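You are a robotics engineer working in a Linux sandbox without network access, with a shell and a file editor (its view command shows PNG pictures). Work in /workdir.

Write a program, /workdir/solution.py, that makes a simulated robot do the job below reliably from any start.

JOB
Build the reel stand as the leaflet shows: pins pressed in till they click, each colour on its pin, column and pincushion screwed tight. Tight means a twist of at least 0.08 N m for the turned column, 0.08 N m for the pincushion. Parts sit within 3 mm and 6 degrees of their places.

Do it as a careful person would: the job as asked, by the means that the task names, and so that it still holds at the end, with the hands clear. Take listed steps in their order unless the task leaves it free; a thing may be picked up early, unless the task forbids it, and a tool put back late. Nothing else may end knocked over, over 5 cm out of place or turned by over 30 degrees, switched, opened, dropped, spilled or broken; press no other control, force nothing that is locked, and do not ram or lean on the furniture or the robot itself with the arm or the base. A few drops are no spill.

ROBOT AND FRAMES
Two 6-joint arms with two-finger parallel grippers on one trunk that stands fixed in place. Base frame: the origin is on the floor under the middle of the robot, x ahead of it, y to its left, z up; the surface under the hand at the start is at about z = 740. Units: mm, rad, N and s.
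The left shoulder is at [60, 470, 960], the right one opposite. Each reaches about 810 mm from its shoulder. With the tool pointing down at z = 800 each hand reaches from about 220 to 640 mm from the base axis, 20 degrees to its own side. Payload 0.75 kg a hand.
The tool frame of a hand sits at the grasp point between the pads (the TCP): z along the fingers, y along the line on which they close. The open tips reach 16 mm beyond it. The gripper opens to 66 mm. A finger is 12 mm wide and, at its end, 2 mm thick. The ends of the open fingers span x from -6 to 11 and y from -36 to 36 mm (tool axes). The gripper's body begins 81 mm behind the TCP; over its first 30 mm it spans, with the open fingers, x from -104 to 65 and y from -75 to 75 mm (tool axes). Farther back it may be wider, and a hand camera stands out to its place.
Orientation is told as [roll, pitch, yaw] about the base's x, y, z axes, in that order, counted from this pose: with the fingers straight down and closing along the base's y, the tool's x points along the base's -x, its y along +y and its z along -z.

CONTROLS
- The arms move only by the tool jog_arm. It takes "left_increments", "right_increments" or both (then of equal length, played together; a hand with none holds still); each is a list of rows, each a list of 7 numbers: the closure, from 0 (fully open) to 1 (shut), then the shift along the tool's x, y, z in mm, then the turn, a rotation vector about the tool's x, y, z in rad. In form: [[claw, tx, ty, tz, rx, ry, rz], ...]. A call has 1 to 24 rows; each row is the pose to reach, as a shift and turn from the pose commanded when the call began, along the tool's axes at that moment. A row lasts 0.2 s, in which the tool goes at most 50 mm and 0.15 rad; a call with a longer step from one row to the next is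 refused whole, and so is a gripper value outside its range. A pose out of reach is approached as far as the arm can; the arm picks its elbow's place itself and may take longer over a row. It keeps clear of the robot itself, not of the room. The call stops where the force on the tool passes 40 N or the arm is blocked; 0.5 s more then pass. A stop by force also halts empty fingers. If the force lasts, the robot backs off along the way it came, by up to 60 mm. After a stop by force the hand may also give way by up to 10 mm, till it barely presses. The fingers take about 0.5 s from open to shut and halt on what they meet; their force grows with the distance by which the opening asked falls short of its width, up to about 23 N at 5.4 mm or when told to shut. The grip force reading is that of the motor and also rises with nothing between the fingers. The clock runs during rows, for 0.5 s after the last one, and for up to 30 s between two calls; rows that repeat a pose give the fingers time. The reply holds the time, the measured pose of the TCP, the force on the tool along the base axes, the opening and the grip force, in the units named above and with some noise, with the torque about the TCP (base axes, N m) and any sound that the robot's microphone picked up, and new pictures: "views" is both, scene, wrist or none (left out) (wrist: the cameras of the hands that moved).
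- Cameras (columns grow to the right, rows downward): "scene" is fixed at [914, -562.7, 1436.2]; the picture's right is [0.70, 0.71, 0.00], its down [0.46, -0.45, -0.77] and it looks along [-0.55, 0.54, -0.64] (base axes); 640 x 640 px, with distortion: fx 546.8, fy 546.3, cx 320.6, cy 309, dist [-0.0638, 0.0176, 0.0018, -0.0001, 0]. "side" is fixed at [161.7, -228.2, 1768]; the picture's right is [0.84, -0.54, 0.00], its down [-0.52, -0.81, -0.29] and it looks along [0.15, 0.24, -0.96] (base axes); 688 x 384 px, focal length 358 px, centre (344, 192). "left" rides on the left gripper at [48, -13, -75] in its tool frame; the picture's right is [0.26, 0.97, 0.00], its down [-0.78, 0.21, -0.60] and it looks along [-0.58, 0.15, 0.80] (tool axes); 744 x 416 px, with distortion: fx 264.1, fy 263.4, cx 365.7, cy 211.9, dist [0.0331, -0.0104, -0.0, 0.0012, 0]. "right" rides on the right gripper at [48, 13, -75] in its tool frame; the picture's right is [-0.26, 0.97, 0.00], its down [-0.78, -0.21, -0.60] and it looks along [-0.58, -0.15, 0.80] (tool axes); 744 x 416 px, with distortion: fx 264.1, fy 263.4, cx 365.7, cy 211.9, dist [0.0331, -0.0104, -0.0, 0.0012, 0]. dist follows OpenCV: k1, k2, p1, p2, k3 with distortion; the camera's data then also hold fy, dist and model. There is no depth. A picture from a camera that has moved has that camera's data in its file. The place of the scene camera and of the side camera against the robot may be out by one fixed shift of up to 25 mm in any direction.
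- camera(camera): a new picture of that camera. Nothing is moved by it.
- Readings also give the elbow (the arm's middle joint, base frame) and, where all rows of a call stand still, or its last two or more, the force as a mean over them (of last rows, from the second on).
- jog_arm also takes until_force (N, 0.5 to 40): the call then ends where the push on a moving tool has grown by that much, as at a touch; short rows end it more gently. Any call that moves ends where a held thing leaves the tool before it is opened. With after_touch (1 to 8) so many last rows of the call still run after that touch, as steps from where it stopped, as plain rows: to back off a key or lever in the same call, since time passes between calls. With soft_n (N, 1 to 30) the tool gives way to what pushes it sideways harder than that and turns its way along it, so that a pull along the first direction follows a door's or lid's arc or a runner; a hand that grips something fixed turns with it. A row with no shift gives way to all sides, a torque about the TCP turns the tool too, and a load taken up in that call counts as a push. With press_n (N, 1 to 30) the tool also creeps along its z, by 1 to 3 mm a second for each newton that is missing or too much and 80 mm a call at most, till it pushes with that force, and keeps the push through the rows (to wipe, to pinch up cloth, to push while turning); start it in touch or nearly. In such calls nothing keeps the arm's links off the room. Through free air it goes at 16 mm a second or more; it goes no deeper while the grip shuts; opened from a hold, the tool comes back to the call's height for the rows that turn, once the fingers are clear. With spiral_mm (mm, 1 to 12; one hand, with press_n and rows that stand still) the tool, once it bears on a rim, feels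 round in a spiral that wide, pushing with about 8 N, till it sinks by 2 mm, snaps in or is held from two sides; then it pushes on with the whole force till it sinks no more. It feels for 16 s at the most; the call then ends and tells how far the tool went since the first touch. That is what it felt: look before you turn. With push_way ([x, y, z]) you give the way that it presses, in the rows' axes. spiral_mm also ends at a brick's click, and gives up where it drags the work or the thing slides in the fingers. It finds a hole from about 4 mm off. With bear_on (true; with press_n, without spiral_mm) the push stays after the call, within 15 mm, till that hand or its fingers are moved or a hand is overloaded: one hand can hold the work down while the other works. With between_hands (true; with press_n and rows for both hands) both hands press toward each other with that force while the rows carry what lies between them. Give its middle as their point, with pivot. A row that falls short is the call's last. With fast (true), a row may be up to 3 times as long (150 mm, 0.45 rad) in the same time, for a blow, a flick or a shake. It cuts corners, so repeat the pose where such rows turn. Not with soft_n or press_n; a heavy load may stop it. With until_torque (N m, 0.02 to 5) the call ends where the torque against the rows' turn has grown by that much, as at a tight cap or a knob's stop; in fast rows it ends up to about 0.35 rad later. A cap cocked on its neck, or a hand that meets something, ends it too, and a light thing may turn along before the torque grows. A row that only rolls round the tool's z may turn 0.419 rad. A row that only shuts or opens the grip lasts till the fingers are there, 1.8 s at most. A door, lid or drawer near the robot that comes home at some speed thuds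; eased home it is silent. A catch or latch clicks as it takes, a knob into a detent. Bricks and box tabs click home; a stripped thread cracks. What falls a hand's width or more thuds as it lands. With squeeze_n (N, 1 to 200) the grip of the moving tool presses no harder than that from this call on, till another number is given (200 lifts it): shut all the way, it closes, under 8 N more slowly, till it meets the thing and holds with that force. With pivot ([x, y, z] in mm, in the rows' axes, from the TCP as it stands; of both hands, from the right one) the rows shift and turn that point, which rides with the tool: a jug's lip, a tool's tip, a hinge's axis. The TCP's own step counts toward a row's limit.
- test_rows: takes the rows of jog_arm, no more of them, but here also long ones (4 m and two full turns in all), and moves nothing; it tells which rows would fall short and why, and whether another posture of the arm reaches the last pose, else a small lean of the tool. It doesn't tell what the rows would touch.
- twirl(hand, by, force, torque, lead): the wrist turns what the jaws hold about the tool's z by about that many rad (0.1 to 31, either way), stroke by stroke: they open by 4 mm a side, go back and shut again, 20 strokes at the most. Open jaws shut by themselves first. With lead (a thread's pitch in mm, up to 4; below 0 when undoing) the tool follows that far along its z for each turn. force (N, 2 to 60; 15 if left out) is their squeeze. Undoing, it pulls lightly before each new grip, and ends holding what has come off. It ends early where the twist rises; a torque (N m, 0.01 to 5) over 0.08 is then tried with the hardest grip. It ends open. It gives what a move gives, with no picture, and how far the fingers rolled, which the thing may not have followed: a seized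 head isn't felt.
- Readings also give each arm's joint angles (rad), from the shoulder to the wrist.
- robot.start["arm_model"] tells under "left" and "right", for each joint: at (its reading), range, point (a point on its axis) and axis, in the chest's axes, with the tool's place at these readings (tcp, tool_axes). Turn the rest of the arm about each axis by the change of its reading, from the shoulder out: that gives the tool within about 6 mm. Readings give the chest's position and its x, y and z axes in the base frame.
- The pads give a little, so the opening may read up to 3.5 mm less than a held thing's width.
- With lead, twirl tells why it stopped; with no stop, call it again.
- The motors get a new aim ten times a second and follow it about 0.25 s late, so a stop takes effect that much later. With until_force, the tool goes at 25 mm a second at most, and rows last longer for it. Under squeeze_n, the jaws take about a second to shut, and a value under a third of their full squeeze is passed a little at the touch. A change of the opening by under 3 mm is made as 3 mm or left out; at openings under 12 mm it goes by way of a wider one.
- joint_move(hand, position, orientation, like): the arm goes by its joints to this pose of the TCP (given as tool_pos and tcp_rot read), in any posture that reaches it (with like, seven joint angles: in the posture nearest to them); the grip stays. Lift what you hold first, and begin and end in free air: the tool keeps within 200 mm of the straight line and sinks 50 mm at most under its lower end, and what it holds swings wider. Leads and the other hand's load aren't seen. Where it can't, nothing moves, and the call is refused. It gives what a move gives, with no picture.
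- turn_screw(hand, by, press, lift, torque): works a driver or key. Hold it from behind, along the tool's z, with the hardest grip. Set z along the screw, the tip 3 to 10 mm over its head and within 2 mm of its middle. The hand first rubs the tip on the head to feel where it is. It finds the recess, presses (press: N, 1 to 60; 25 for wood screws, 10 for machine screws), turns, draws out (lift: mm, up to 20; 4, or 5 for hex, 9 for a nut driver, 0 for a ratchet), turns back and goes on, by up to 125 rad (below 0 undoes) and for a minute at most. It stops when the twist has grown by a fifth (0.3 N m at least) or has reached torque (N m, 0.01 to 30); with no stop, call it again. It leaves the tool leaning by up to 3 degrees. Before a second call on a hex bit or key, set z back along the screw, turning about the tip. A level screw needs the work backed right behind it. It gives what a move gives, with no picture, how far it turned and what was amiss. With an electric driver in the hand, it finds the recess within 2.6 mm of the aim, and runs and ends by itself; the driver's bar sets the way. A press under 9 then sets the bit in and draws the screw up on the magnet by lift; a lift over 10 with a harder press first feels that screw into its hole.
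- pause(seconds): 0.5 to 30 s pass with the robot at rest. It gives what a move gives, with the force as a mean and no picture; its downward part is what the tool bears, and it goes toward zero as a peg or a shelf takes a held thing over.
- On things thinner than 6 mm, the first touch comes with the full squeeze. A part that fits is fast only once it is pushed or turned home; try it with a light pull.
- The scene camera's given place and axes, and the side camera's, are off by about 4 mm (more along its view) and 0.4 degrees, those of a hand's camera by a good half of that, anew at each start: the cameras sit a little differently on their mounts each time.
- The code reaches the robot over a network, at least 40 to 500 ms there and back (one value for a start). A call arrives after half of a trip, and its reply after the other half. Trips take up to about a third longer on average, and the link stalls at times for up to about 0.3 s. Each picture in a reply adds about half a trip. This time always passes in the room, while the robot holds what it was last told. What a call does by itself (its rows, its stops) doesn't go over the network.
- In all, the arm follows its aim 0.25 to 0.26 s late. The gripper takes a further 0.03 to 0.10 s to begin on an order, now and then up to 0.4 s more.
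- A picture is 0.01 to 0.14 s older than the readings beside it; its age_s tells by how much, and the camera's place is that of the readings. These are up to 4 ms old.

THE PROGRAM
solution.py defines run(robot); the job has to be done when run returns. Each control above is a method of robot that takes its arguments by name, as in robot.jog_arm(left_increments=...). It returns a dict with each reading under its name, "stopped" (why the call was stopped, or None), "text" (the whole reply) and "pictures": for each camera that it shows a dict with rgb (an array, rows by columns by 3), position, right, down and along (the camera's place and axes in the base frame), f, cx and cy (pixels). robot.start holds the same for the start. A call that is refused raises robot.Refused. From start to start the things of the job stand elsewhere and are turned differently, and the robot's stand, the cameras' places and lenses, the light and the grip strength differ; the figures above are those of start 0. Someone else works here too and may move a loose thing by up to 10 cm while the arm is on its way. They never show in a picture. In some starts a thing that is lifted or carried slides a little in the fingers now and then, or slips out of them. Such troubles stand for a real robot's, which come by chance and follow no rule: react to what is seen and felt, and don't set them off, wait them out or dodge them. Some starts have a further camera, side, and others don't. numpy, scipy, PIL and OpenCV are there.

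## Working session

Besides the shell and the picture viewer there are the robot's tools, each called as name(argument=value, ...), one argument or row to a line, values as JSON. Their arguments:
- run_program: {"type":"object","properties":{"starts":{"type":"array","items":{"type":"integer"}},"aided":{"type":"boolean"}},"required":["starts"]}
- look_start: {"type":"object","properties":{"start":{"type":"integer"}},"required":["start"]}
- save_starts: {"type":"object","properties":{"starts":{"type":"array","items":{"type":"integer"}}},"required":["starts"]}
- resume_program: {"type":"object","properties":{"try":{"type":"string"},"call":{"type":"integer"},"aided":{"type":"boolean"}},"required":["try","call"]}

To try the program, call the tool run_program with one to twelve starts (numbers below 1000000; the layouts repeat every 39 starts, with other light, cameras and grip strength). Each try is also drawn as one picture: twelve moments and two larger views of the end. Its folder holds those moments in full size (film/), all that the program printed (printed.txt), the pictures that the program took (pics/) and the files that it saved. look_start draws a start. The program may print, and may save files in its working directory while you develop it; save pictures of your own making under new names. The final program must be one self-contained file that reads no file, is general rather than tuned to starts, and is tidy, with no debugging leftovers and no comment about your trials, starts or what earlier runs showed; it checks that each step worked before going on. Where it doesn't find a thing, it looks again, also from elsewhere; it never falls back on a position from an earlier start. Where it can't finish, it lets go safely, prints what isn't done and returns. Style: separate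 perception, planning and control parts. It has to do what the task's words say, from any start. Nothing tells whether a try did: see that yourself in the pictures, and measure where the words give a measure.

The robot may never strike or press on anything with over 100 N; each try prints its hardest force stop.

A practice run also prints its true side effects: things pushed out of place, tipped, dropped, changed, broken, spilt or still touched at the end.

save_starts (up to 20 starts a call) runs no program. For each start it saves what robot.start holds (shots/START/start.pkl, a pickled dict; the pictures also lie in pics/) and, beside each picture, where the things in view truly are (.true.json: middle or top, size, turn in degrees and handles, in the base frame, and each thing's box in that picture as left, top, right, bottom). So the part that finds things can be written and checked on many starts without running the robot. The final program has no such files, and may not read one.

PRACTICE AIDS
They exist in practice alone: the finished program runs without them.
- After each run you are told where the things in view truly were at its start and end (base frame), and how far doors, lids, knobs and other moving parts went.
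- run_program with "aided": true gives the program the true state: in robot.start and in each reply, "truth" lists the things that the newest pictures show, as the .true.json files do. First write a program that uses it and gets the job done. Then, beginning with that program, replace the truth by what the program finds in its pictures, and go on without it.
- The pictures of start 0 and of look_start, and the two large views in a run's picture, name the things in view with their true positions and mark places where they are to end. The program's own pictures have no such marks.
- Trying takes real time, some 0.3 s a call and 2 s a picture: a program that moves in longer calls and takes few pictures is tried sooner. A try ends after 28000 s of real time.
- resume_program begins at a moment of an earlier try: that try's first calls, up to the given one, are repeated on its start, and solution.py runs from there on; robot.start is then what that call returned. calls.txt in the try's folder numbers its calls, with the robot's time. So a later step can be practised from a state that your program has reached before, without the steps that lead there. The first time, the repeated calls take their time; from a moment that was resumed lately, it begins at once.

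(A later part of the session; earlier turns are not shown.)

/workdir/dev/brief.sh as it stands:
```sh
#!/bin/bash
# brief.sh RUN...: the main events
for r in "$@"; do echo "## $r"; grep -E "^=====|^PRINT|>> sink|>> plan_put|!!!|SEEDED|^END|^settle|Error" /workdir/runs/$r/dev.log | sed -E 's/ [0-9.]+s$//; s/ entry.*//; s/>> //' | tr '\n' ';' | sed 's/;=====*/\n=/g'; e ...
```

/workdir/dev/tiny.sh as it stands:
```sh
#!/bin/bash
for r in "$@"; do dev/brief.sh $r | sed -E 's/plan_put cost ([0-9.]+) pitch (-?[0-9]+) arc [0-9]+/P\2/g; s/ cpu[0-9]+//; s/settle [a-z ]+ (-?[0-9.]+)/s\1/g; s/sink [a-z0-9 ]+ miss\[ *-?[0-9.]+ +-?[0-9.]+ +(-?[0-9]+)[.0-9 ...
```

```bash
cd /workdir && dev/tiny.sh 042_start348 042_start354 042_start351 2>&1 | cut -c1-1300; cat dev/hook.py
```

```text
## 042_start348 = blue P20 9 1 P2 3 snap = green P35 9 1 snap = yellow P38 0 snap = red P20 1 snap = column P0 4 = blue P4 pop 44 snap = green P35 45 = yellow P40 pop 44 snap = red P20 45 = upper tier P10 0 = bare tier = orange P16 18 18 18 18 18 18 18 18 ! = orange P16 P16 -0 P11 12 = purple P16 13 = pink P-9 18 12 = thimble P15 -2 tier = loaded tier = pincushion s0.46 P16 3 

## 042_start354 = blue P20 1 P4 1 snap = green P35 9 0 snap = yellow P20 9 1 P4 1 snap = red P20 1 snap = column P-0 3 = blue P30 45 = green P40 50 pop 49 snap pop 45 = green snap = yellow P45 pop 43 snap = red P25 43 = upper tier P10 0 = bare tier = orange P66 13 = purple P-30 13 = pink P11 14 = thimble P16 0 tier = loaded tier = pincushion s-0.41 ! = pincushion s0.49 P15 4 

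## 042_start351 = blue P20 9 1 P7 0 snap = green P35 9 0 snap = yellow P20 1 P4 1 snap = red P20 10 2 snap = column P-0 4 = blue s-0.40 ! = blue P5 2 P10 45 = green P40 pop 43 = green snap = yellow P40 44 = red P24 45 = upper tier P10 0 = bare tier = orange P10 10 = purple P5 13 = pink P10 12 = thimble P16 -0 tier = loaded tier = pincushion P14 4 



# ---- development hook
import pickle, os, sys, time, traceback, copy, builtins
np.set_printoptions(precision=2, suppress=True, linewidth=200)
_LOG = open('dev.log', 'w')
def say(*a):
    builtins.print(*a, file=_LOG, flush=True)
def print(*a):
    say('PRINT', *a); builtins.print(*a)
    if sys.exc_info()[0]: say(traceback.format_exc())
class Proxy:
    def __init__(s, robot, n=0):
        s.r, s.start, s.Refused, s.n, s.things, s.origin = robot, robot.start, robot.Refused, n, [], None
        s.out = open('calls.pkl', 'wb'); s.note(robot.start); s.first = list(s.things)
    def note(s, r):
        if 'time' in r: s.last = r
        if r.get('truth'):
            t = r['truth']; s.things = t['things'] if isinstance(t, dict) else t
            s.watch()
            for t in s.things:
                if 'board' in t['name']: s.origin = np.array([t['centre'][0] + 45, t['centre'][1], 746])
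    def watch(s):
        pass
    def __getattr__(s, name):
        def call(**k):
            if s.last['time'] > globals().get('TIME_CAP', 3000) or os.path.exists('/workdir/STOP'): raise KeyboardInterrupt('cap')
            r = getattr(s.r, name)(**k); s.n += 1; s.note(r)
            pickle.dump((s.n, name, k, {a: b for a, b in r.items() if a != 'pictures'}), s.out); s.out.flush()
            if r.get('stopped') or r.get('heard'): say(f'#{s.n} {name} !!!', r.get('stopped'), r.get('heard'))
            return r
        return call
    def __reduce__(s): return (type(None), ())
PROXY = None
def START(): return int(os.getcwd().split('start')[-1].split('_')[0])
def true_name(part): return 'reel pin' if part.name.startswith('pin ') else ('large reel' if part.radius > 15 else 'small reel') if 'reel' in part.name else part.name
def true_of(part, things=None):
    ts = [t for t in things or PROXY.things if true_name(part) in t['name']]
    if not ts or PROXY.origin is None: return None
    t = min(ts, key=lambda t: norm(t['centre'] - PROXY.origin - (part.middle if part.T is not None else 0)))
    return t['centre'] - PROXY.origin, t['tilt'], t['yaw']
def versus(part):
    t = true_of(part)
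    if t is None or part.T is None: return ''
    return f'err{(part.middle - t[0]).round(1)} tilt {np.degrees(np.arccos(np.clip(part.T[2, 2], -1, 1))):.0f}/{t[1]} yaw {np.degrees(np.arctan2(part.T[1, 0], part.T[0, 0])):.0f}/{t[2]:.0f}'
def overlay(picture, bodies):
    im = cv2.resize(np.clip(picture.rgb * 1.25, 0, 255).astype(np.uint8)[..., ::-1], None, fx=2, fy=2, interpolation=cv2.INTER_CUBIC)
    for u, v in Edges(picture, bodies).uv: cv2.circle(im, (int((2 * u + .5) * 16), int((2 * v + .5) * 16)), 14, (0, 255, 0), -1, cv2.LINE_AA, 4)
    return im
def snap(scene): return {b.name: (b.T, b.cov) for b in [scene.base, scene.easel] + scene.parts}
_see = Scene.see
def see(self, arm, free=None):
    os.makedirs('see', exist_ok=True); t0 = time.process_time(); tag = f'see/{PROXY.n:04d}'
    while os.path.exists(tag + '.pkl'): tag += 'b'
    pickle.dump(dict(poses=snap(self), cal=arm.calibration.__dict__, q=arm.q, opening=arm.opening, name=arm.name, load=arm.load and arm.load.name, claw=arm.claw,
                     in_hand=arm.in_hand, free={p.name: c for p, c in (free or {}).items()}, fitted={p.name: h.name for p, h in self.holders.items()},
                     shot={a: b for a, b in arm.reply['pictures'][arm.name].items() if a != 'rgb'}), open(tag + '.pkl', 'wb'))
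    tool, before = arm.tool, {p: p.T for p in free or {}}
    picture, r = _see(self, arm, free)
    o = f'#{PROXY.n} see {arm.name[0]} q{r.quality:.2f} n{sum(r.counts.values()):.0f} tool{twist_between(tool, arm.tool)[:3].round(1)} base{self.base.T[:2, 3].round(1)}'
    for p in free or {}:
        d = twist_between(before[p], p.T)
        o += f' | {p.name} q{r.qualities[p]:.2f} n{r.counts[p]:.0f} d{d[:3].round(1)} {np.degrees(d[3:]).round(1)} z{p.T[2, 3]:.1f} {versus(p)}'
    if arm.load: o += f' | held {versus(arm.load)}'
    if self.tier in self.holders: o += f' | tier{np.degrees(self.tier_turn):.1f} {versus(self.tier)[-7:]}'
    say(o)
    return picture, r
Scene.see = see
_refit = refit
def refit(picture, bodies, part, guesses, margin):
    before = part.T; r = _refit(picture, bodies, part, guesses, margin)
    if r:
        d = twist_between(before, part.T); say(f'REFIT {sys._getframe(1).f_code.co_name} {part.name} d{d[:3].round(1)} {np.degrees(d[3:]).round(1)} {versus(part)}')
    return r
def others(): return ' '.join(f"{t['name'][-6:]}:{t['yaw']:.0f}" for t in PROXY.things if t['name'][-4:] in ('tier', 'foot', 'lumn', 'hion'))
_follow = Arm.follow
_MOVES = open('moves.pkl', 'wb')
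def follow(self, path, look=False, **k):
    q0, trim = self.q, self.trim.copy()
    _follow(self, path, look, **k)
    who = sys._getframe(1)
    while who.f_code.co_name in ('glide', 'lower'): who = who.f_back
    who = who.f_code.co_name
    pickle.dump(dict(n=PROXY.n, name=self.name, q0=q0, path=np.array(path), aim=self.aim, q=self.q, trim=trim, kind=who, load=self.load and self.load.name), _MOVES); _MOVES.flush()
    more = f' twist{self.twist:.2f} {others()}' if who in ('stroke',) else ''
    say(f'#{PROXY.n} t{self.reply["time"]:.0f} {who} {self.name[0]} err{(self.tool - self.calibration.tool(path[-1]))[:3, 3].round(1)} F{np.round(self.reply[self.name + "_contact_force"]).astype(int)} open{self.opening}' + more)
Arm.follow = follow
def traced(cls, name, tell):
    old = getattr(cls, name)
    def new(self, *a, **k):
        t0 = time.process_time(); r = old(self, *a, **k); say(f'>> {name}', tell(self, r, *a), f'{time.process_time() - t0:.1f}s'); return r
    setattr(cls, name, new)
traced(Handler, 'sink', lambda b, r, arm, place: f'{arm.load.name} miss{r} entry {place.entry:.1f}')
traced(Handler, 'line_up', lambda b, r, hold, place, off: f'miss{b.miss(hold.arm, place)} offset{off[:2]}')
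traced(Handler, 'coax', lambda b, r, hold, place, miss: f'from {miss} to {r}')
traced(Handler, 'plan', lambda b, r, part, goal: f'{part.name} cost {r.cost:.1f} ' + (f'{r.arm.name} pitch {np.degrees(np.arcsin(-r.pick[2, 0])):.0f} to {r.place.T[:3, 3]}' if r.arm else ''))
traced(Handler, 'plan_put', lambda b, r, arm, place: f'cost {r.cost:.1f} pitch {np.degrees(np.arcsin(-r.tool[2, 0])):.0f} arc {np.degrees(r.arc):.0f}')
traced(Handler, 'find', lambda b, r, part: f'{part.name} {part.T is not None and part.middle} {versus(part)}')
_search, _settle = search, settle
def search(part, *a, **k):
    r = _search(part, *a, **k); say('search', part.name, f'{r[0]:.2f}'); return r
def settle(part, *a, **k):
    r = _settle(part, *a, **k)
    if sys._getframe(1).f_code.co_name == 'reach_for': say('settle', part.name, f'{r[0]:.2f}')
    return r
_support = support
def support(picture, part, others):
    r = _support(picture, part, others)
    if sys._getframe(1).f_code.co_name in ('sight', '<listcomp>', 'inspect'): say('support', part.name, r and round(r, 2))
    return r
_track_pin = track_pin
def track_pin(picture, pin, touched):
    before = pin.T; _track_pin(picture, pin, touched); d = twist_between(before, pin.T)
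    say(f'track_pin touched {touched} d{d[:3].round(1)} {np.degrees(norm(d[3:])):.1f} {versus(pin)}')
_rub = Arm.rub
def rub(arm, *forces):
    before = (arm.tool @ arm.in_hand)[:3, 3]; _rub(arm, *forces)
    say(f'#{PROXY.n} rub {forces} moved {((arm.tool @ arm.in_hand)[:3, 3] - before).round(1)}')
Arm.rub = rub
_survey = Handler.survey
def survey(b):
    _survey(b)
    if not os.path.exists('survey.pkl'):
        pickle.dump([{**p.__dict__, 'smooth': None, 'fingers': None, 'rgb': np.clip(p.rgb + .5, 0, 255).astype(np.uint8)} for p in b.pictures], open('survey.pkl', 'wb'))
Handler.survey = survey
def checkpoint(b, tag):
    os.makedirs('state', exist_ok=True); objs, ids = [], {}
    def enc(o):
        if isinstance(o, (Body, Lathe, Hull, Place, Arm, Calibration, Scene, Handler)):
            if id(o) not in ids:
                ids[id(o)] = len(objs); objs.append(None)
                objs[ids[id(o)]] = type(o).__name__, {k: enc(v) for k, v in o.__dict__.items() if k not in ('robot', 'reply', 'pictures', 'listener')}
            return ('@obj', ids[id(o)])
        if isinstance(o, dict): return ('@dict', [(enc(k), enc(v)) for k, v in o.items()])
        if isinstance(o, list): return [enc(v) for v in o]
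        if isinstance(o, set): return ('@set', [enc(v) for v in o])
        if type(o) is tuple: return ('@tuple', [enc(v) for v in o])
        return o
    enc(b); pickle.dump((PROXY.n, objs), open(f'state/{tag}.pkl', 'wb')); say(f'CHECKPOINT {tag} call {PROXY.n}')
def restore(path, robot=None):
    n, objs = pickle.load(open(path, 'rb')); made = [globals()[c].__new__(globals()[c]) for c, _ in objs]
    def dec(o):
        if type(o) is tuple: return made[o[1]] if o[0] == '@obj' else {dec(k): dec(v) for k, v in o[1]} if o[0] == '@dict' else {dec(v) for v in o[1]} if o[0] == '@set' else tuple(dec(v) for v in o[1])
        return [dec(v) for v in o] if isinstance(o, list) else o
    for m, (_, d) in zip(made, objs): m.__dict__.update({k: dec(v) for k, v in d.items()})
    b = made[0]; b.robot, b.pictures = PROXY, []
    if PROXY:
        PROXY.n = n
        for a in b.arms: a.robot, a.reply, a.listener = PROXY, PROXY.start, b.hear
    return b
_attempt = Builder.attempt
def attempt(b, name, *a):
    try: checkpoint(b, f'{PROXY.n:04d}')
    except Exception: say(traceback.format_exc())
    say(f'========== {name} t{PROXY.last["time"]:.0f} cpu{time.process_time():.0f}'); return _attempt(b, name, *a)
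Builder.attempt = attempt
_run = globals().get('run')
def run(robot):
    global PROXY
    PROXY = Proxy(robot)
    try: (globals().get('experiment') or _run)(PROXY)
    except (Exception, KeyboardInterrupt): say(traceback.format_exc()); builtins.print(traceback.format_exc()[-400:])
    say('END cpu', time.process_time(), 't', PROXY.last['time'])
```

```bash
cd /workdir && cat src/d_planning.py
```

```text
# ===================================================================================== PLANNING

PITCHES, AZIMUTHS = np.radians(np.arange(-90, 91, 5)), np.arange(24) * np.pi / 12
FINGER_GAP = 7.         # between each open finger and the part
BACK_OFF = 45.          # the hand comes in along its fingers from this far
HEADROOM = 16.          # a carried part stops this far over what it goes on or in
CRUISE = 44.            # paths keep above this height, in case a loose part has been moved
HOP_COST = 2.           # against the cost of awkward postures and tight places
FINGERTIPS = np.array([4.8, 0., 16.])

# One arm takes a part that it sees at seen_at with its tool at pick, and brings it to the place.
Hop = namedtuple('Hop', 'cost arm seen_at pick place')
# An arm holds a part with its tool at this pose; if it is screwed, it can turn it clockwise by arc.
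Hold = namedtuple('Hold', 'cost arm tool arc')


class Place:
    """Where a part can go: at the pose local on the body holder. It enters by entry mm, and finds its
    way in from capture mm aside. There it may be screwed, or it slides down to its seat by itself once it
    has entered by so many mm. The hand lines it up hover mm over the entry and takes it in by depth, and
    it is in from the height inside on."""

    def __init__(self, holder, local, entry=0., capture=3., screwed=False, slides=0., hover=3., name=None):
        self.holder, self.local, self.entry, self.capture, self.hover = holder, local, entry, capture, hover
        self.screwed, self.slides, self.name, self.depth = screwed, slides, name, slides or entry
        self.inside = entry - .8 * slides if slides else THREAD_LENGTH + 3 if screwed else 4.5

    @property
    def T(self):
        return self.holder.T @ self.local

    @property
    def let_go(self):
        """The part's pose when the hand lets go of it."""
        return shift(z=self.entry - self.depth) @ self.T

    def stuck_at(self, T):
        """The place of a part that has got stuck at the pose T on its way in."""
        return Place(self.holder, inv(self.holder.T) @ T, self.entry)


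def strain(q, leeway=0.):
    """How awkward the postures are; infinite for those that the arm cannot or should not take."""
    waist, shoulder, elbow, forearm, pitch, roll = np.moveaxis(q, -1, 0)
    outward = norm(UPPER_ARM) * np.sin(shoulder + ELBOW_STRAIGHT) + FOREARM * np.sin(shoulder + elbow)
    slack = np.stack([(elbow - .5) / .45, (2.45 - elbow) / .3, (1.18 - shoulder) / .1, (pitch - .4) / .3,
                      (2.1 - pitch) / .2, (1.7 - abs(forearm)) / .6, (2.85 - abs(roll)) / .5,
                      (outward * np.cos(waist) - 70) / 40], -1)
    cost = (np.maximum(1 - slack, 0) ** 2).sum(-1) + .03 * roll ** 2 + .15 * forearm ** 2
    return np.where((slack > -leeway).all(-1), cost, np.inf)


def misgiving(arm, q):
    """What the postures cost for being like those in which this arm has just had trouble."""
    return sum(1.5 * np.exp(-(norm(np.nan_to_num(q) - troubled) / .4) ** 2) for troubled in arm.troubled)


def platform_gap(arm, q):
    """How far the open hand stays from the robot's own platform, both as the arm reads and truly."""
    points = np.vstack([carry(forward(q + offsets)[0], OPEN_HAND) for offsets in (0, arm.calibration.offsets)])
    return (points[:, ::2] - PLATFORM_EDGE).max(1).min()


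def tool_poses(point):
    """Tool poses, by pitch and azimuth, that have this point of the tool at the origin. A pitch above
    zero leans the fingers along the azimuth and takes the camera down."""
    return np.array([[spin(azimuth) @ pose(rot((0, -pitch, 0)) @ DOWN) @ shift(*-point) for azimuth in AZIMUTHS]
                     for pitch in PITCHES])


PINCHES = tool_poses(PAD)


def opening_for(part):
    return min(part.grip_width + 2 * FINGER_GAP, FULL_OPENING)


def aligned(T, axis):
    """T swung about its origin till its z lies along the axis."""
    return pose(swing(T[:3, 2], axis) @ T[:3, :3], T[:3, 3])


def nearest_equal(part, T, reference):
    """Of the poses that look the same as T for this part, the one nearest to the reference."""
    if part.two_way and T[:3, 2] @ reference[:3, 2] < 0:
        T = part.flipped(T)
    return T if part.keyed else pose(aligned(reference, T[:3, 2])[:3, :3], T[:3, 3])


def levelled(part, T):
    """T turned about the part's axis so that its y is level, if that makes no difference to the part."""
    across = np.cross(UP, T[:3, 2])
    if part.keyed or norm(across) < .05:
        return T
    return pose(np.c_[np.cross(unit(across), T[:3, 2]), unit(across), T[:3, 2]], T[:3, 3])


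def off_the_floor(tools, opening):
    """The tool poses, raised where the fingertips would touch the mat or the table."""
    tips = np.vstack([np.add(FINGER_TIP[:4], (0, opening / 2, 0)) * (1, side, 1) for side in (1, -1)])
    tips = tips @ np.swapaxes(tools[..., :3, :3], -1, -2) + tools[..., None, :3, 3]
    tools = tools.copy()
    tools[..., 2, 3] += np.maximum((floor_at(tips) + 1.5 - tips[..., 2]).max(-1), 0)
    return tools


def envelope(part, T):
    """A prism round the part at the pose T."""
    a = np.arange(8) * np.pi / 4
    return Hull(carry(T, [(1.06 * part.radius * np.cos(b), 1.06 * part.radius * np.sin(b), z)
                          for b in a for z in (0, part.height)]))


def clearance(tools, opening, points, load=None):
    """For each tool pose, how far the hand and its load stay from the points and the floor."""
    room = np.empty(len(tools))
    outline = [np.add(hull.corners, (0, opening / 2, 0)) * (1, side, 1) for hull in FINGER for side in (1, -1)]
    outline = np.vstack(outline + ([load.corners] if load else []))
    for i, T in enumerate(tools):
        local = carry(inv(T), points)
        near = local[norm(local) < 190]
        folded = np.c_[near[:, 0], np.abs(near[:, 1]) - opening / 2, near[:, 2]]
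        slim, bulky = carry(T, outline), carry(T, PALM_OUTLINE)
        room[i] = np.concatenate(
            [hull.distance(folded) for hull in FINGER] +
            [hull.distance(local[local[:, 2] < -30]) - 4 for hull in PALM] +
            [slim[:, 2] - floor_at(slim) + 4, bulky[:, 2] - floor_at(bulky, 20) - 4] +
            ([load.distance(near)] if load else [])).min()
    return room


def surface(bodies):
    """Points on all of the bodies that stand out above the mat."""
    return np.vstack([carry(body.T, body.skin) for body in bodies])


class Station:
    """What it costs each arm to hold a part at a place, by pitch and azimuth of the grip; or, for a part
    that is in the hand already, by azimuth alone. With leeway, more awkward grips are put up with."""

    def __init__(self, part, place, arms, points, leeway=0., in_hand=None):
        self.part, self.place, self.arms, self.points, self.leeway = part, place, arms, points, leeway
        if in_hand is None:
            self.tools = off_the_floor(place.let_go @ shift(z=part.grip_height) @ PINCHES, opening_for(part))
        else:
            self.tools = place.let_go @ np.array([[spin(a) for a in ([0] if part.keyed else AZIMUTHS)]]) @ inv(in_hand)
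        stages = (self.tools, self.tools @ shift(z=-BACK_OFF), shift(z=place.depth + HEADROOM) @ self.tools)
        camera_side, across, along = np.moveaxis(self.tools[..., 2, :3], -1, 0)
        self.joints = np.array([[arm.calibration.joints(T) for T in stages] for arm in arms])
        self.cost = (strain(self.joints, leeway).max(1) + 1.2 * np.arccos(np.clip(-along, -1, 1)) ** 2 +
                     20 * across ** 2 + 3 * np.maximum(camera_side + .1, 0) ** 2)
        self.cost[:, np.maximum(np.abs(across) - .4, along + .35) > leeway / 2] = np.inf
        self.arcs, self.checked = np.zeros(self.cost.shape), False

    def check(self):
        """Adds the cost of coming close to things, which takes longer to find."""
        opening, usable, self.checked = opening_for(self.part), np.isfinite(self.cost).any(0), True
        points = np.vstack([self.points[norm(self.points - self.place.T[:3, 3]) < 270],
                            carry(self.place.let_go, self.part.skin)])
        room, least = np.where(usable, np.inf, -1.), 2 - 30 * self.leeway ** 2
        for back in (0, 30):
            usable = room > least
            room[usable] = np.minimum(room[usable], clearance(self.tools[usable] @ shift(z=-back), opening, points))
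        self.cost = self.cost + np.where(room > least, np.maximum(1 - (room - 2) / 4.5, 0) ** 2, np.inf)
        for arm, q, cost in zip(self.arms, self.joints[:, 0], self.cost):
            usable = np.isfinite(cost)
            gaps = np.array([platform_gap(arm, posture) for posture in q[usable]])
            cost[usable] += np.where(gaps > -20 * self.leeway, np.maximum(1 - gaps / 10, 0) ** 2, np.inf)
            cost += misgiving(arm, q)
        if self.place.screwed:
            self.weigh_strokes()
        return self

    def weigh_strokes(self):
        """Lets each grip cost what the best clockwise stroke from it does."""
        q, worst, options = self.joints[:, 0], self.cost, []
        smooth = np.abs(q - np.roll(q, 1, 2)).max(-1) < .7
        for steps in range(1, 17):
            onward = np.where(np.roll(smooth, steps - 1, 2), np.roll(self.cost, steps, 2), np.inf)
            worst = np.maximum(worst, onward)
            options.append(worst + 10 / steps)
        self.cost, self.arcs = np.min(options, axis=0), (np.argmin(options, axis=0) + 1) * AZIMUTHS[1]

    @property
    def holds(self):
        """The least cost for each way of holding the part that makes a difference to it."""
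        return self.cost if self.part.keyed else self.cost.min(2, keepdims=True)

    def best(self):
        index = np.unravel_index(self.cost.argmin(), self.cost.shape)
        return Hold(self.cost[index], self.arms[index[0]], self.tools[index[1:]], self.arcs[index])


def plan_hop(part, start, goal, relays, arms, points, leeway):
    """The first hop of the cheapest route for the part to its goal: directly or by way of relays."""
    ends_up = [part.T, part.flipped(part.T)] if part.two_way else [part.T]
    starts = [Place(start.holder, inv(start.holder.T) @ levelled(part, T), start.entry) for T in ends_up]
    stations = [Station(part, place, arms, points, leeway) for place in [goal] + starts + relays]
    while True:
        holds = np.array([station.holds.ravel() for station in stations])
        hops = np.array([(holds + row).min(1) for row in holds]) + HOP_COST
        to_goal, onward = shortest_path(hops, indices=0, return_predecessors=True)
        route = [1 + to_goal[1:1 + len(starts)].argmin()]
        if not np.isfinite(to_goal[route[0]]):
            return Hop(np.inf, None, None, None, None)
        while route[-1]:
            route.append(onward[route[-1]])
        unchecked = [stations[i] for i in route if not stations[i].checked]
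        if not unchecked:
            break
        unchecked[0].check()
    first, second = stations[route[0]], stations[route[1]]
    a, p, z = np.unravel_index((first.holds + second.holds).argmin(), first.holds.shape)
    pick = first.tools[p, z if part.keyed else first.cost[a, p].argmin()]
    return Hop(to_goal[route[0]], arms[a], first.place.T, pick, second.place)


def free_spots(part, board, points, also_lying):
    """Places on the mat where the part can be set down with room round it."""
    spots = [np.array([x, y, 0.]) for x in (-175, -140, -100, -20) for y in range(-300, 301, 50)]
    spots = [spot for spot in spots if norm((points - spot)[:, :2]).min() > part.radius + 28
             and spot[0] - part.radius > MAT_X[0] + 5]
    poses = [shift(*spot) @ spin(k * np.pi / 2) for spot in spots for k in range(4 if part.keyed else 1)]
    poses = [] if part.slim else poses
    if also_lying:
        lying = pose(rot((0, np.pi / 2, 0)), (-part.height / 2, 0, part.radius))
        poses += [shift(*spot) @ spin(k * np.pi / 4) @ lying for spot in spots[::3] for k in range(8)]
    return [Place(board, T) for T in poses]


def plan_press(top, arms, points, opening, sideways):
    """The best way to bring the fingertips to the point top from above. Where the hand has to lean, it
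    does so sideways (toward one of its fingers) or not, as told."""
    rolls = (-np.pi / 2, np.pi / 2) if sideways else (0.,)
    tools = np.array([shift(*top) @ tool_poses(np.zeros(3)) @ spin(roll) @ shift(*-FINGERTIPS) for roll in rolls])
    tools, options = tools.reshape(-1, 4, 4), []
    lean = np.arccos(np.clip(-tools[:, 2, 2], -1, 1))
    for arm in arms:
        q = np.array([arm.calibration.joints(shift(z=z) @ tools) for z in (-10, 20)])
        cost = strain(q).max(0) + misgiving(arm, q[0]) + 3 * np.maximum(tools[:, 2, 0], 0)
        cost = cost + np.where(lean < .62, 10 * lean ** 2, np.inf)
        options += [Hold(cost[i], arm, tools[i], 0.) for i in np.flatnonzero(np.isfinite(cost))]
    for least, hold in itertools.product((4, -3), sorted(options, key=lambda hold: hold.cost)):
        if clearance([shift(z=-6) @ hold.tool], opening, points)[0] > least:
            return hold
    raise Trouble('no hand can press there')


def plan_view(arm, target, distance, points, avoid=()):
    """The cheapest posture in which the hand's camera sees the target from that far, away from the
    camera places to avoid; as (cost, joints)."""
    mount = arm.calibration.mount
    tools = (shift(*target) @ tool_poses(carry(mount, unit(np.array([0, .12, 1.])) * distance))).reshape(-1, 4, 4)
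    cameras, q = tools @ mount, arm.calibration.joints(tools)
    cost = strain(q) + 3 * (np.arccos(-cameras[:, 2, 2]) - .55) ** 2 + np.where(cameras[:, 2, 2] > -.35, np.inf, 0)
    for eye in avoid:
        cost = cost + 2 * np.exp(-(norm(cameras[:, :3, 3] - eye) / (.5 * distance)) ** 2)
    for i in np.argsort(cost)[:60]:
        if np.isfinite(cost[i]) and min(clearance([tools[i]], FULL_OPENING, points)[0], platform_gap(arm, q[i])) > 25:
            return cost[i], q[i]
    return np.inf, None


def plan_path(arm, end, opening, points, load=None):
    """Postures from the arm's own to end that keep clear of things, with the shoulder raised on the
    way no more than it takes."""
    start, raised, best = arm.q, np.array([0, -1., 0, 0, 0, 0]), (-np.inf, None)
    for a, b in sorted(itertools.product((0, .05, .12, .22, .36, .55), repeat=2), key=lambda ab: sum(ab) + max(ab)):
        corners = [start, start + a * raised, end + b * raised, end]
        path = np.vstack([np.linspace(p, q, int(norm((q - p) * (1, 1, .7, .4, .4, .2)) / .035) + 2)
                          for p, q in zip(corners, corners[1:])])
        tools = np.array([arm.calibration.tool(q) for q in path])
        room, at = clearance(tools, opening, points, load), tools[:, :3, 3]
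        needed = np.minimum(room[0] - 2 + .2 * norm(at - at[0]), room[-1] - 2 + .2 * norm(at - at[-1]))
        lowest = (tools[:, 2, :3] @ np.vstack([FINGERTIPS, *([load.corners] if load else [])]).T).min(1) + at[:, 2]
        away = np.minimum(norm((at - at[0])[:, :2]), norm((at - at[-1])[:, :2]))
        spare = min((room - np.minimum(needed, 16)).min(), np.where(away > 45, lowest - CRUISE - 10, 1).min())
        if spare > best[0]:
            best = spare, corners[1:]
        if spare > 0:
            break
    if best[0] < -8:
        raise Trouble('no free path')
    return best[1]


class Groping:
    """Where to try next for a hole, as an offset from where it is seen, given the tries that failed."""
    CELL = .2

    def __init__(self, capture):
        self.capture, self.offsets = capture, plane(*[np.arange(-30, 31) * self.CELL] * 2, 0)
        self.chance = (1 + (norm(self.offsets) / 1.6) ** 2) ** -2.5

    def failed_at(self, offset):
        self.chance *= 1 - .75 * np.exp(-(norm((self.offsets - offset)[..., :2]) / self.capture) ** 4)

    @property
    def next(self):
        worth = cv2.GaussianBlur(self.chance, (0, 0), .6 * self.capture / self.CELL)
        return self.offsets.reshape(-1, 3)[worth.argmax()]
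```

```bash
cd /workdir && cat src/b_models.py
```

```text
# ======================================================================================= MODELS

COLOURS = dict(
    mat=(100, 120, 150), table=(139, 121, 101), room=(130, 130, 135), oak=(119, 88, 70),
    walnut=(84, 63, 54), beech=(135, 116, 92), brass=(145, 120, 54), dark=(29, 16, 10),
    velvet=(90, 46, 65), red=(133, 47, 59), yellow=(162, 142, 66), green=(81, 130, 94),
    blue=(72, 110, 184), pink=(172, 95, 135), purple=(110, 85, 160), orange=(156, 99, 61),
    paper=(200, 207, 230), finger=(24, 24, 26), polished=(100, 80, 34),
    shade=(52, 50, 50), mirror=(-1, -1, -1))


class Lathe:
    """A turned solid. The profile lists (radius, height, colour up to the next point)."""

    def __init__(self, profile, at=(0, 0)):
        self.profile = np.array([point[:2] for point in profile], float)
        self.colours = np.array([COLOURS[point[2]] for point in profile[:-1]], float)
        self.at = np.array([*at, 0.])
        middle = (self.profile[:, 1].min() + self.profile[:, 1].max()) / 2
        self.centre = self.at + UP * middle
        self.radius = norm(self.profile - [0, middle]).max()
        self.steps = np.diff(self.profile, axis=0)
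        self.normals = unit(self.steps[:, ::-1] * [1, -1])
        soft = ((self.normals[1:] * self.normals[:-1]).sum(1) > .8)[:, None]
        blend = unit(self.normals[1:] + self.normals[:-1])
        self.shading = np.array([np.vstack([self.normals[0], np.where(soft, blend, self.normals[1:])]),
                                 np.vstack([np.where(soft, blend, self.normals[:-1]), self.normals[-1]])])

    def cast(self, eye, rays):
        """Distance, normal and colour where each ray first meets the solid."""
        eye = eye - self.at
        (r, z), (dr, dz) = self.profile[:-1].T, self.steps.T
        flat = np.abs(dz) < 1e-6
        slope = dr / np.where(flat, 1, dz)
        r_eye, rise = r + slope * (eye[2] - z), rays[:, 2:]
        a = (rays[:, :2] ** 2).sum(1)[:, None] - (slope * rise) ** 2
        b = (rays[:, :2] @ eye[:2])[:, None] - r_eye * slope * rise
        c = eye[:2] @ eye[:2] - r_eye ** 2
        with np.errstate(invalid='ignore', divide='ignore'):
            far = np.where(flat, (z - eye[2]) / rise, (-b - np.sign(dz) * np.sqrt(b * b - a * c)) / a)
            r_hit = np.hypot(eye[0] + far * rays[:, :1], eye[1] + far * rays[:, 1:2])
            share = np.where(flat, (r_hit - r) / dr, (eye[2] + far * rise - z) / dz)
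            far = np.where((share >= 0) & (share <= 1) & (far > 0), far, np.inf)
        first, far = far.argmin(1), far.min(1)
        share = np.clip(np.nan_to_num(share[np.arange(len(far)), first]), 0, 1)[:, None]
        normal = unit((1 - share) * self.shading[0, first] + share * self.shading[1, first])
        outward = unit(eye[:2] + np.minimum(far, 1e6)[:, None] * rays[:, :2])
        return far, np.c_[outward * normal[:, :1], normal[:, 1]], self.colours[first]

    def edges(self, eye, pitch):
        """Points and tangents along the rims and the outline, about pitch radians apart."""
        pitch *= max(norm(eye - self.centre), 40)
        eye = eye - self.at
        points, tangents = [], []
        for r, z in self.profile[self.profile[:, 0] > 0]:
            n = int(np.clip(2 * np.pi * r / pitch, 10, 90))
            a = (np.arange(n) + .5) * 2 * np.pi / n
            points.append(np.c_[r * np.cos(a), r * np.sin(a), np.full(n, z)])
            tangents.append(np.c_[-np.sin(a), np.cos(a), np.zeros(n)])
        for (r, z), (dr, dz), (nr, nz) in zip(self.profile, self.steps, self.normals):
            n = int(np.hypot(dr, dz) / pitch + .5)
            grazing = (r - (eye[2] - z) * nz / max(nr, .1)) / (norm(eye[:2]) + 1e-9)
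            if nr > .1 and n and abs(grazing) < 1:
                share = (np.arange(n) + .5) / n
                for a in np.arctan2(eye[1], eye[0]) + np.arccos(grazing) * np.array([1, -1]):
                    points.append(np.c_[np.outer(r + share * dr, [np.cos(a), np.sin(a)]), z + share * dz])
                    tangents.append(np.tile([dr * np.cos(a), dr * np.sin(a), dz], (n, 1)))
        return np.vstack(points) + self.at, unit(np.vstack(tangents))

    def skin(self):
        """Points all over the surface."""
        rings = []
        for start, step in zip(self.profile, self.steps):
            for r, z in start + np.outer(np.arange(0, 1, 1 / np.ceil(norm(step) / 7)), step):
                a = np.linspace(0, 2 * np.pi, int(r) + 3, endpoint=False)
                rings.append(np.c_[r * np.cos(a), r * np.sin(a), np.full(len(a), z)])
        return np.vstack(rings) + self.at


class Hull:
    """A convex solid, given by its corners. A vague one shows no edges to rely on."""

    def __init__(self, corners, colour='dark', vague=False):
        self.corners, self.colour, self.vague = np.array(corners, float), COLOURS[colour], vague
        hull = ConvexHull(self.corners)
        self.planes = np.unique(hull.equations.round(6), axis=0)
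        self.centre = (self.corners.min(0) + self.corners.max(0)) / 2
        self.radius = norm(self.corners - self.centre).max()
        self.tops = self.corners[hull.simplices[hull.equations[:, 2] > .3]]
        self.lines = [self.corners[np.delete(face, k)] for i, face in enumerate(hull.simplices)
                      for k, j in enumerate(hull.neighbors[i])
                      if j > i and hull.equations[i, :3] @ hull.equations[j, :3] < .999]

    def cast(self, eye, rays):
        rate = rays @ self.planes[:, :3].T
        with np.errstate(invalid='ignore', divide='ignore'):
            crossing = -(self.planes[:, :3] @ eye + self.planes[:, 3]) / rate
        enter, leave = np.where(rate < 0, crossing, -np.inf), np.where(rate >= 0, crossing, np.inf).min(1)
        far = np.where((enter.max(1) > 0) & (enter.max(1) < leave), enter.max(1), np.inf)
        return far, self.planes[enter.argmax(1), :3], np.tile(np.array(self.colour, float), (len(rays), 1))

    def edges(self, eye, pitch):
        points, tangents = [np.zeros((0, 3))], [np.zeros((0, 3))]
        for a, b in [] if self.vague else self.lines:
            way = unit(b - a)
            foot = (eye - a) @ way
            off = max(norm(eye - a - foot * way), 40)
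            first, last = np.arctan(-foot / off), np.arctan((norm(b - a) - foot) / off)
            n = int((last - first) / pitch + .5)
            along = foot + off * np.tan(first + (last - first) * (np.arange(n) + .5) / max(n, 1))
            points.append(a + along[:, None] * way)
            tangents.append(np.tile(way, (n, 1)))
        return np.vstack(points), np.vstack(tangents)

    def skin(self):
        """Points all over the faces that look upward, as far as they stand above the mat."""
        points = [np.zeros((0, 3))]
        for a, b, c in self.tops:
            for p, q in np.linspace((a, b), (c, c), int(max(norm(c - a), norm(c - b)) / 9) + 2):
                points.append(np.linspace(p, q, int(norm(q - p) / 9) + 2))
        points = np.vstack(points)
        return points[points[:, 2] > 1]

    def distance(self, points):
        """No more than each point's distance from the solid; below zero inside."""
        return (points @ self.planes[:, :3].T + self.planes[:, 3]).max(-1)


def box(xs, ys, zs, colour='dark', vague=False):
    return Hull(list(itertools.product(xs, ys, zs)), colour, vague)


class Body:
    """A rigid thing: its solids, its pose T (None while not known) and that pose's covariance."""

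    def __init__(self, name, solids, T=None):
        self.name, self.solids, self.T, self.cov = name, solids, T, None
        self.skin = np.vstack([solid.skin() for solid in solids])


class Part(Body):
    """A round part. Its origin is the middle of its underside and z is its axis.

    The pads take it at grip_height, where it is grip_width across. A two-way part may go either
    end up; a keyed one has to end at one turn about its axis. While it is missing, hint is the pose
    at which it was last seen or suspected.
    """

    def __init__(self, name, solids, grip_height, grip_width, two_way=False, keyed=False):
        super().__init__(name, solids)
        self.radius, self.height = solids[0].profile.max(0)
        self.grip_height, self.grip_width, self.two_way, self.keyed = grip_height, grip_width, two_way, keyed
        self.slim, self.can_lie = self.radius < 5, self.height > 2 * self.radius
        self.shiny, self.hint = (solids[0].colours < 0).any(), None

    @property
    def middle(self):
        return carry(self.T, UP * self.height / 2)

    def flipped(self, T):
        return T @ pose(np.diag([-1., 1., -1.]), UP * self.height)


TABLE_TOP = 740.                        # in the robot's base frame
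MAT_X, MAT_Y, MAT_THICKNESS = (-204.5, 114.7), (-379.8, 379.8), 6.
BASE_TOP, BOSS_TOP, STUD_TOP, HOLDER_TOP = 15., 24.7, 27.8, 12.
SHOULDER_OF_COLUMN, TIER_TOP, PEG_CIRCLE, HUB_TOP = 76.1, 4.7, 36.8, 37.6
BRASS_PEG_TOP, WOODEN_PEG_TOP = 25.3, 17.1
PIN_SEAT, COLUMN_SEAT, TIER_SEAT = 16.1, 16.2, 92.3      # heights of their undersides once they are home
THREAD_PITCH, THREAD_LENGTH = 1., 4.
HOLDERS = [(50, 150 + 55 * k) for k in range(4)]
EASEL_HALF_WIDTH = 212

# The leaflet's plan, as signs of x and y from the middle of the stand.
LARGE_REELS = dict(red=(-1, 1), yellow=(-1, -1), green=(1, 1), blue=(1, -1))
SMALL_REELS = dict(pink=(-1, 1), purple=(-1, -1), orange=(1, -1))
THIMBLE_CORNER = (1, 1)


def socket_at(corner):
    return np.array(corner) * 45.


def peg_at(corner):
    return np.array(corner) * PEG_CIRCLE / np.sqrt(2)


def floor_at(points, border=0.):
    """Height of the stand's base, the mat or the table under the points."""
    x, y = points[..., 0], points[..., 1]
    on_mat = (x > MAT_X[0] - border) & (x < MAT_X[1] + border) & (np.abs(y) < MAT_Y[1] + border)
    on_base = np.maximum(np.abs(x), np.abs(y)) < 70 + border
    return np.where(on_base, BASE_TOP, np.where(on_mat, 0., -MAT_THICKNESS))


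def make_board():
    solids = [box(MAT_X, MAT_Y, (-MAT_THICKNESS, 0), 'mat'),
              box((-250, 520), (-900, 900), (-40, -MAT_THICKNESS), 'table', vague=True)]
    for a, b in LARGE_REELS.values():
        solids += [box((a * 71.1, a * 77.7), (b * 56.8, b * 77.7), (0, 5.8), 'beech'),
                   box((a * 56.8, a * 71.1), (b * 71.1, b * 77.7), (0, 5.8), 'beech')]
    holder = [(9.9, 0, 'beech'), (9.9, HOLDER_TOP, 'beech'), (3.4, HOLDER_TOP, 'dark'), (3.4, .1, 'dark'), (0, .1)]
    return Body('board', solids + [Lathe(holder, at) for at in HOLDERS], pose())


def make_base():
    slab = [(a * r, b * r, z) for a, b in LARGE_REELS.values()
            for r, z in ((69.9, 0), (69.9, BASE_TOP - 1), (69.1, BASE_TOP))]
    stud = [(2.7, BASE_TOP, 'brass'), (2.7, STUD_TOP - .8, 'brass'), (1.9, STUD_TOP, 'brass'), (0, STUD_TOP)]
    boss = [(12.4, BASE_TOP, 'walnut'), (12.4, BOSS_TOP - .4, 'walnut'), (12, BOSS_TOP, 'walnut'),
            (3.33, BOSS_TOP, 'dark'), (3.33, 16, 'dark'), (0, 16)]
    plate = box((-64, -52), (-22.3, 22.3), (BASE_TOP - 1, BASE_TOP + .05), 'brass')
    bosses = [Lathe(boss, socket_at(corner)) for corner in LARGE_REELS.values()]
    return Body('base', [Hull(slab, 'oak'), plate, Lathe(stud)] + bosses, pose())


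def make_easel():
    section = (0, -MAT_THICKNESS), (152, 258), (190, -MAT_THICKNESS)
    corners = [(x, y, z) for y in (-EASEL_HALF_WIDTH, EASEL_HALF_WIDTH) for x, z in section]
    return Body('easel', [Hull(corners, 'paper', vague=True)])


def make_pin(name):
    profile = [(0, 0), (2.3, 0), (3, .7), (3, 53.9), (1.5, 57), (0, 57)]
    return Part(name, [Lathe([(*point, 'polished') for point in profile])], 25, 6)


def make_reel(colour):
    r, h, thread, label_out, label_in, bore, grip = ((16.8, 41.9, 15.7, 14.9, 4.9, 3.4, 31) if colour in LARGE_REELS
                                                     else (11.3, 27.9, 10.2, 9.5, 4.4, 3, 19))
    profile = [(bore, 0, 'beech'), (label_in, 0, colour), (label_out, 0, 'beech'), (r, 0, 'beech'),
               (r, 3.3, 'beech'), (thread, 3.3, colour), (thread, h - 3.3, 'beech'), (r, h - 3.3, 'beech'),
               (r, h, 'beech'), (label_out, h, colour), (label_in, h, 'beech'), (bore, h, 'dark'), (bore, 0)]
    return Part(colour + ' reel', [Lathe(profile)], grip, 2 * r, two_way=True)


def make_column():
    wood = [(0, 0), (13.9, 0), (13.9, 3), (10.8, 9.5), (10.7, 14.4), (8.5, 19.7), (12.25, 30.2), (12.25, 58), (8.9, 66),
            (12.8, 71.2), (12.8, SHOULDER_OF_COLUMN)]
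    rod = [(2.85, SHOULDER_OF_COLUMN, 'brass'), (2.85, 122, 'brass'), (1.85, 123, 'brass'), (0, 123)]
    return Part('column', [Lathe([(*point, 'walnut') for point in wood] + rod)], 52, 24.5)


def make_tier():
    disc = [(0, 0, 'oak'), (51.9, 0, 'oak'), (51.9, TIER_TOP, 'oak'), (10.9, TIER_TOP, 'oak'),
            (10.9, HUB_TOP, 'oak'), (3.45, HUB_TOP, 'dark'), (3.45, 1, 'dark'), (0, 1)]
    brass = [(2.3, TIER_TOP, 'brass'), (2.3, BRASS_PEG_TOP - 1, 'brass'), (1.3, BRASS_PEG_TOP, 'brass'),
             (0, BRASS_PEG_TOP)]
    wooden = [(5.8, TIER_TOP, 'beech'), (5.8, WOODEN_PEG_TOP - .7, 'beech'), (5.1, WOODEN_PEG_TOP, 'beech'),
              (0, WOODEN_PEG_TOP)]
    pegs = [Lathe(brass, peg_at(corner)) for corner in SMALL_REELS.values()] + [Lathe(wooden, peg_at(THIMBLE_CORNER))]
    return Part('upper tier', [Lathe(disc)] + pegs, 26, 22.2, keyed=True)


def make_thimble():
    profile = [(0, 3, 'shade'), (7.3, 3, 'shade'), (7.3, 0, 'mirror'), (9, 0, 'mirror'), (9, 2.1, 'mirror'),
               (8.2, 2.4, 'mirror'), (6.4, 20.2, 'mirror'), (3.6, 21.5, 'mirror'), (0, 22)]
    return Part('thimble', [Lathe(profile)], 14, 15)


def make_cushion():
    profile = [(0, 0, 'walnut'), (10.5, 0, 'walnut'), (10.5, 12, 'walnut'), (23.7, 12, 'walnut'),
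               (23.7, 22.4, 'walnut'), (20.9, 22.4, 'velvet'), (22.1, 27, 'velvet'), (20.3, 30.9, 'velvet'),
               (18, 34.9, 'velvet'), (12.5, 37.4, 'velvet'), (0, 40)]
    return Part('pincushion', [Lathe(profile)], 19.5, 47.4)


# The hand, in the tool frame. A finger's y counts from half the opening.
FULL_OPENING = 66.
PAD = np.array([4., 0., 10.])
DOWN = np.diag([-1., 1., -1.])
FINGER_TIP = [(-1.3, 0, 15.8), (10.5, 0, 16.2), (-1.3, 2.3, 15.5), (8.7, 2.4, 15.5),
              (-24.3, 6.4, -48.4), (-24.3, 27, -46), (21, 27, -46), (22, 6.4, -48)]
FINGER_KNUCKLE = [(16.3 + 11 * np.cos(a), y, -49.5 + 11 * np.sin(a))
                  for a in np.arange(12) * np.pi / 6 for y in (7, 27)]
FINGER_ROOT = list(itertools.product((-26, 18.3), (7, 28), (-81, -47.5)))
FINGER_LINES = np.array([[(9.48, 4.22, 11.29), (15.26, 16.59, -17.33)],
                         [(-2.66, .37, 11.95), (-23.19, 6.04, -45.2)],
                         [(7.33, .1, 16.22), (.95, -.04, 15.95)]])
FINGER = Hull(FINGER_TIP), Hull(FINGER_ROOT + list(itertools.product((28,), (7, 28), (-58, -40))))
PALM = (box((-104, 65), (-75, 75), (-111, -81)), box((30, 65), (-35, 35), (-81, -68)),
        Hull(list(itertools.product((-110, 70), (-75, 75), (-111,))) +
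             list(itertools.product((-40, 40), (-45, 45), (-235,)))))
PALM_OUTLINE = np.vstack([np.linspace(*line, 4) for hull in PALM for line in hull.lines])
OPEN_HAND = np.vstack([PALM_OUTLINE] + [(np.linspace(*line, 8) + (0, FULL_OPENING / 2, 0)) * (1, side, 1)
                                        for hull in FINGER for line in hull.lines for side in (1, -1)])


def make_fingers(opening, tool):
    return Body('fingers', [Hull(np.add(corners, (0, opening / 2, 0)) * (1, side, 1), 'finger', vague=True)
                            for corners in (FINGER_TIP, FINGER_KNUCKLE, FINGER_ROOT) for side in (1, -1)], tool)


def camera_mount(side):
    """The hand camera's nominal pose in the tool frame; side is 1 on the right and -1 on the left."""
    axes = [[-.2561 * side, -.7758, -.5767], [.9667, -.2055 * side, -.1528 * side], [0, -.5966, .8026]]
    return pose(Rotation.from_matrix(axes).as_matrix(), (47.72, 12.63 * side, -75.15))


# The arm, from its shoulder: waist, shoulder, elbow, forearm roll, wrist pitch and wrist roll.
UPPER_ARM, FOREARM, HAND_LENGTH = np.array([59.55, 0, 300]), 300., 199.7
ELBOW_STRAIGHT = np.arctan2(UPPER_ARM[0], UPPER_ARM[2])
FLANGE_TO_TOOL = np.array([[0, 0, 1.], [0, 1, 0], [-1, 0, 0]])
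PLATFORM_EDGE = (127., -127.)           # x and z of the front edge of what the arms stand on


def forward(q):
    """The tool's pose from the shoulder, and the joints' axes and points on them."""
    waist = rot((0, 0, q[0]))
    elbow = waist @ rot((0, q[1], 0)) @ UPPER_ARM
    forearm = waist @ rot((0, q[1] + q[2] - np.pi / 2, 0))
    wrist = elbow + FOREARM * forearm[:, 0]
    hand = forearm @ rot((q[3], 0, 0)) @ rot((0, q[4], 0))
    axes = np.array([UP, waist[:, 1], waist[:, 1], forearm[:, 0], hand[:, 1], hand[:, 0]])
    points = np.array([np.zeros(3), np.zeros(3), elbow, wrist, wrist, wrist])
    return pose(hand @ rot((q[5], 0, 0)) @ FLANGE_TO_TOOL, wrist + HAND_LENGTH * hand[:, 0]), axes, points


def inverse(T):
    """The joints that put the tool at T (one pose or a stack); not numbers where it is out of reach."""
    wrist = T[..., :3, 3] - HAND_LENGTH * T[..., :3, 2]
    upper = norm(UPPER_ARM)
    with np.errstate(invalid='ignore'):
        bend = np.arccos((norm(wrist) ** 2 - upper ** 2 - FOREARM ** 2) / (2 * upper * FOREARM))
    waist = np.arctan2(wrist[..., 1], wrist[..., 0])
    lean = (np.arctan2(norm(wrist[..., :2]), wrist[..., 2]) -
            np.arctan2(FOREARM * np.sin(bend), upper + FOREARM * np.cos(bend)))
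    c, s, cw, sw = np.sin(lean + bend), -np.cos(lean + bend), np.cos(waist), np.sin(waist)
    forearm = np.stack([np.stack([cw * c, sw * c, -s], -1), np.stack([-sw, cw, 0 * cw], -1),
                        np.stack([cw * s, sw * s, c], -1)], -2)
    M = forearm @ T[..., :3, :3] @ FLANGE_TO_TOOL.T
    return np.stack([waist, lean - ELBOW_STRAIGHT, bend + ELBOW_STRAIGHT, np.arctan2(M[..., 1, 0], -M[..., 2, 0]),
                     np.arccos(np.clip(M[..., 0, 0], -1, 1)), np.arctan2(M[..., 0, 1], M[..., 0, 2])], -1)
```

```bash
cd /workdir && wc src/c_perception.py && grep -n "^def \|^class \|^    def " src/c_perception.py | tr '\n' ' ' | cut -c1-4000; ls dev; ls runs | cut -c1-3 | uniq -c | tr '\n' ' '; grep -l "left the tool" runs/*/dev.log
```

```text
  794  5636 43473 src/c_perception.py
8:def hue(rgb): 14:def tones(rgb): 18:def colour_gap(a, b): 22:def mirrored(rays, normals, place): 30:class Picture: 33:    def __init__(self, shot): 47:    def eye(self): 50:    def pixels(self, local): 53:    def project(self, points): 56:    def rays(self, uv): 59:    def shows(self, uv, border=3): 64:    def sample(self, uv, image=None): 69:    def grid(self, step, low=(0, 0), high=None): 73:    def render(self, bodies, uv): 95:    def open_to(self, points, bodies): 100:    def balance(self, bodies): 112:    def outline(self, points, margin): 118:    def hide(self, fingers): 122:    def blurred(self, sigma): 126:class Edges: 129:    def __init__(self, picture, bodies, wanted=None, pitch=5): 153:    def search(self, picture, reach): 172:    def match(self, offsets, width): 177:    def jacobian(self, picture, origin): 188:def fit(picture, bodies, camera_cov=None, free=None, riders=(), wanted=None, reaches=(8, 4, 2.5), holders=None): 229:def likely_camera_poses(picture, bodies, span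, count=3): 253:def orient(picture, bodies, camera_cov, span): 263:def blueness(picture, points): 271:def plane(xs, ys, z): 275:def best_placing(votes, points, pattern, size): 286:def find_mat(picture): 288:    def mat(x, y): 298:def find_easel(pictures): 300:    def foot(x, y): 310:def find_board(picture, bodies): 322:def measure_mount(picture, mount, opening): 330:    def project(twist, points): 352:class Calibration: 361:    def __init__(self, shoulder, side): 366:    def offsets(self): 370:    def shoulder(self): 374:    def tool_twist(self): 377:    def tool(self, q): 380:    def joints(self, T): 383:    def jacobian(self, q, point): 389:    def _camera(self, q): 395:    def predict(self, q): 405:    def correct(self, q, camera, camera_cov): 416:def likeness(picture, others, part, slack=0.): 449:def colour_match(part, picture, others): 463:def colour_spots(part, pictures, others, count): 501:def resting_poses(part, spot): 523:def misfit(part): 531:def best_turn(picture, part, others): 552:def settle(part, picture, others, spot, witnesses=()): 557:    def fitted(picture, T, cov, reaches): 561:    def refined(T, cov): 582:def brass_share(picture, pin, others): 589:def support(picture, part, others): 605:def agreement(part, pictures, others): 615:def clearest(pictures, part, spot, others): 623:def search(part, pictures, others, count=3): 637:def refit(picture, bodies, part, guesses, margin): 640:    def trial(T, cov, reaches): 653:def track_load(picture, bodies, load, touched): 663:def track_pin(picture, pin, touched): 676:    def evidence(heights, radius, angles, lit=False): 695:def leanings(angle): 700:def askew(seat, entry): 705:def is_perched(picture, bodies, part, entry): 715:def find_lean(picture, bodies, pin): 720:class Scene: 725:    def __init__(self): 733:    def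 known(self, *but): 738:    def tier_turn(self): 744:    def turntable(self): 748:    def turn_tier(self, angle): 754:    def find_turn(self, picture): 767:    def see(self, arm, free=None): 
ba.pkl
ba.py
ba2.json
ba2.py
brief.sh
c1.py
cap.py
carries.py
common.py
data.py
drift.py
e1.py
e2.py
edit.py
f1.py
f2.py
f3.py
f4.py
f5.py
fb.py
finger.pkl
fric.py
g1.py
g2.py
g3.py
g4.py
g5.py
g6.py
geo.py
gf.py
hook.py
hp1.pkl
hp1.py
hp2.pkl
hp2.py
hp3.py
hp4.pkl
hp4.py
hp5.py
hp6.py
hp7.py
hp8.py
hp9.py
hpc.py
jumps.py
k1.py
kerr.pkl
kerr.py
kerr2.pkl
kerr2.py
lean1.py
lf.py
lf2.py
lg.sh
lib0.py
lib1.py
mat.npy
mb.sh
mock.py
mont.py
names.py
p1.py
p2.py
p306.py
p306b.py
pinlog.py
pins.py
pl.sh
plans.py
ps1.pkl
ps1.py
ps2.py
q1.py
q2.py
q3.py
r1.py
r2.py
r3.py
r4.py
replay.py
res.sh
s1.py
s2.py
show.sh
side.py
solution_035.py
src_035
src_039
src_042
src_before_035
stop_column.py
strokes.py
sup.py
sv.py
sv1.py
sv2.py
sv3.py
sv4.py
sv5.py
sw1.py
t1.py
t2.py
t_leaflet.py
t_quarter.py
t_thim.py
t_turn.py
th1.py
th2.py
tiny.sh
tk1.py
tp.py
tr.py
v1.py
v2.py
ve.py
wg1.py
wga.py
x1.py
x2.py
x3.py
x4.py
x5.py
x6.py
x7.py
y1.py
y2.py
y3.py
y4.py
y5.py
z1.py
z2.py
z3.py
z4.py
z5.py
      1 003       1 004       1 005       4 006       6 007       2 008       2 009       2 010       1 011       1 012       4 013       3 014       4 015       7 016       8 017      12 019       6 020      12 021      12 022      12 023       4 025       4 026       1 027       1 028       2 029       3 030       1 031       4 032       1 033      12 034      12 035       2 036      12 037      12 038      12 039       1 040       1 041      12 042 runs/010_start0/dev.log
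runs/017_start47/dev.log
runs/017_start56/dev.log
runs/021_start199/dev.log
```

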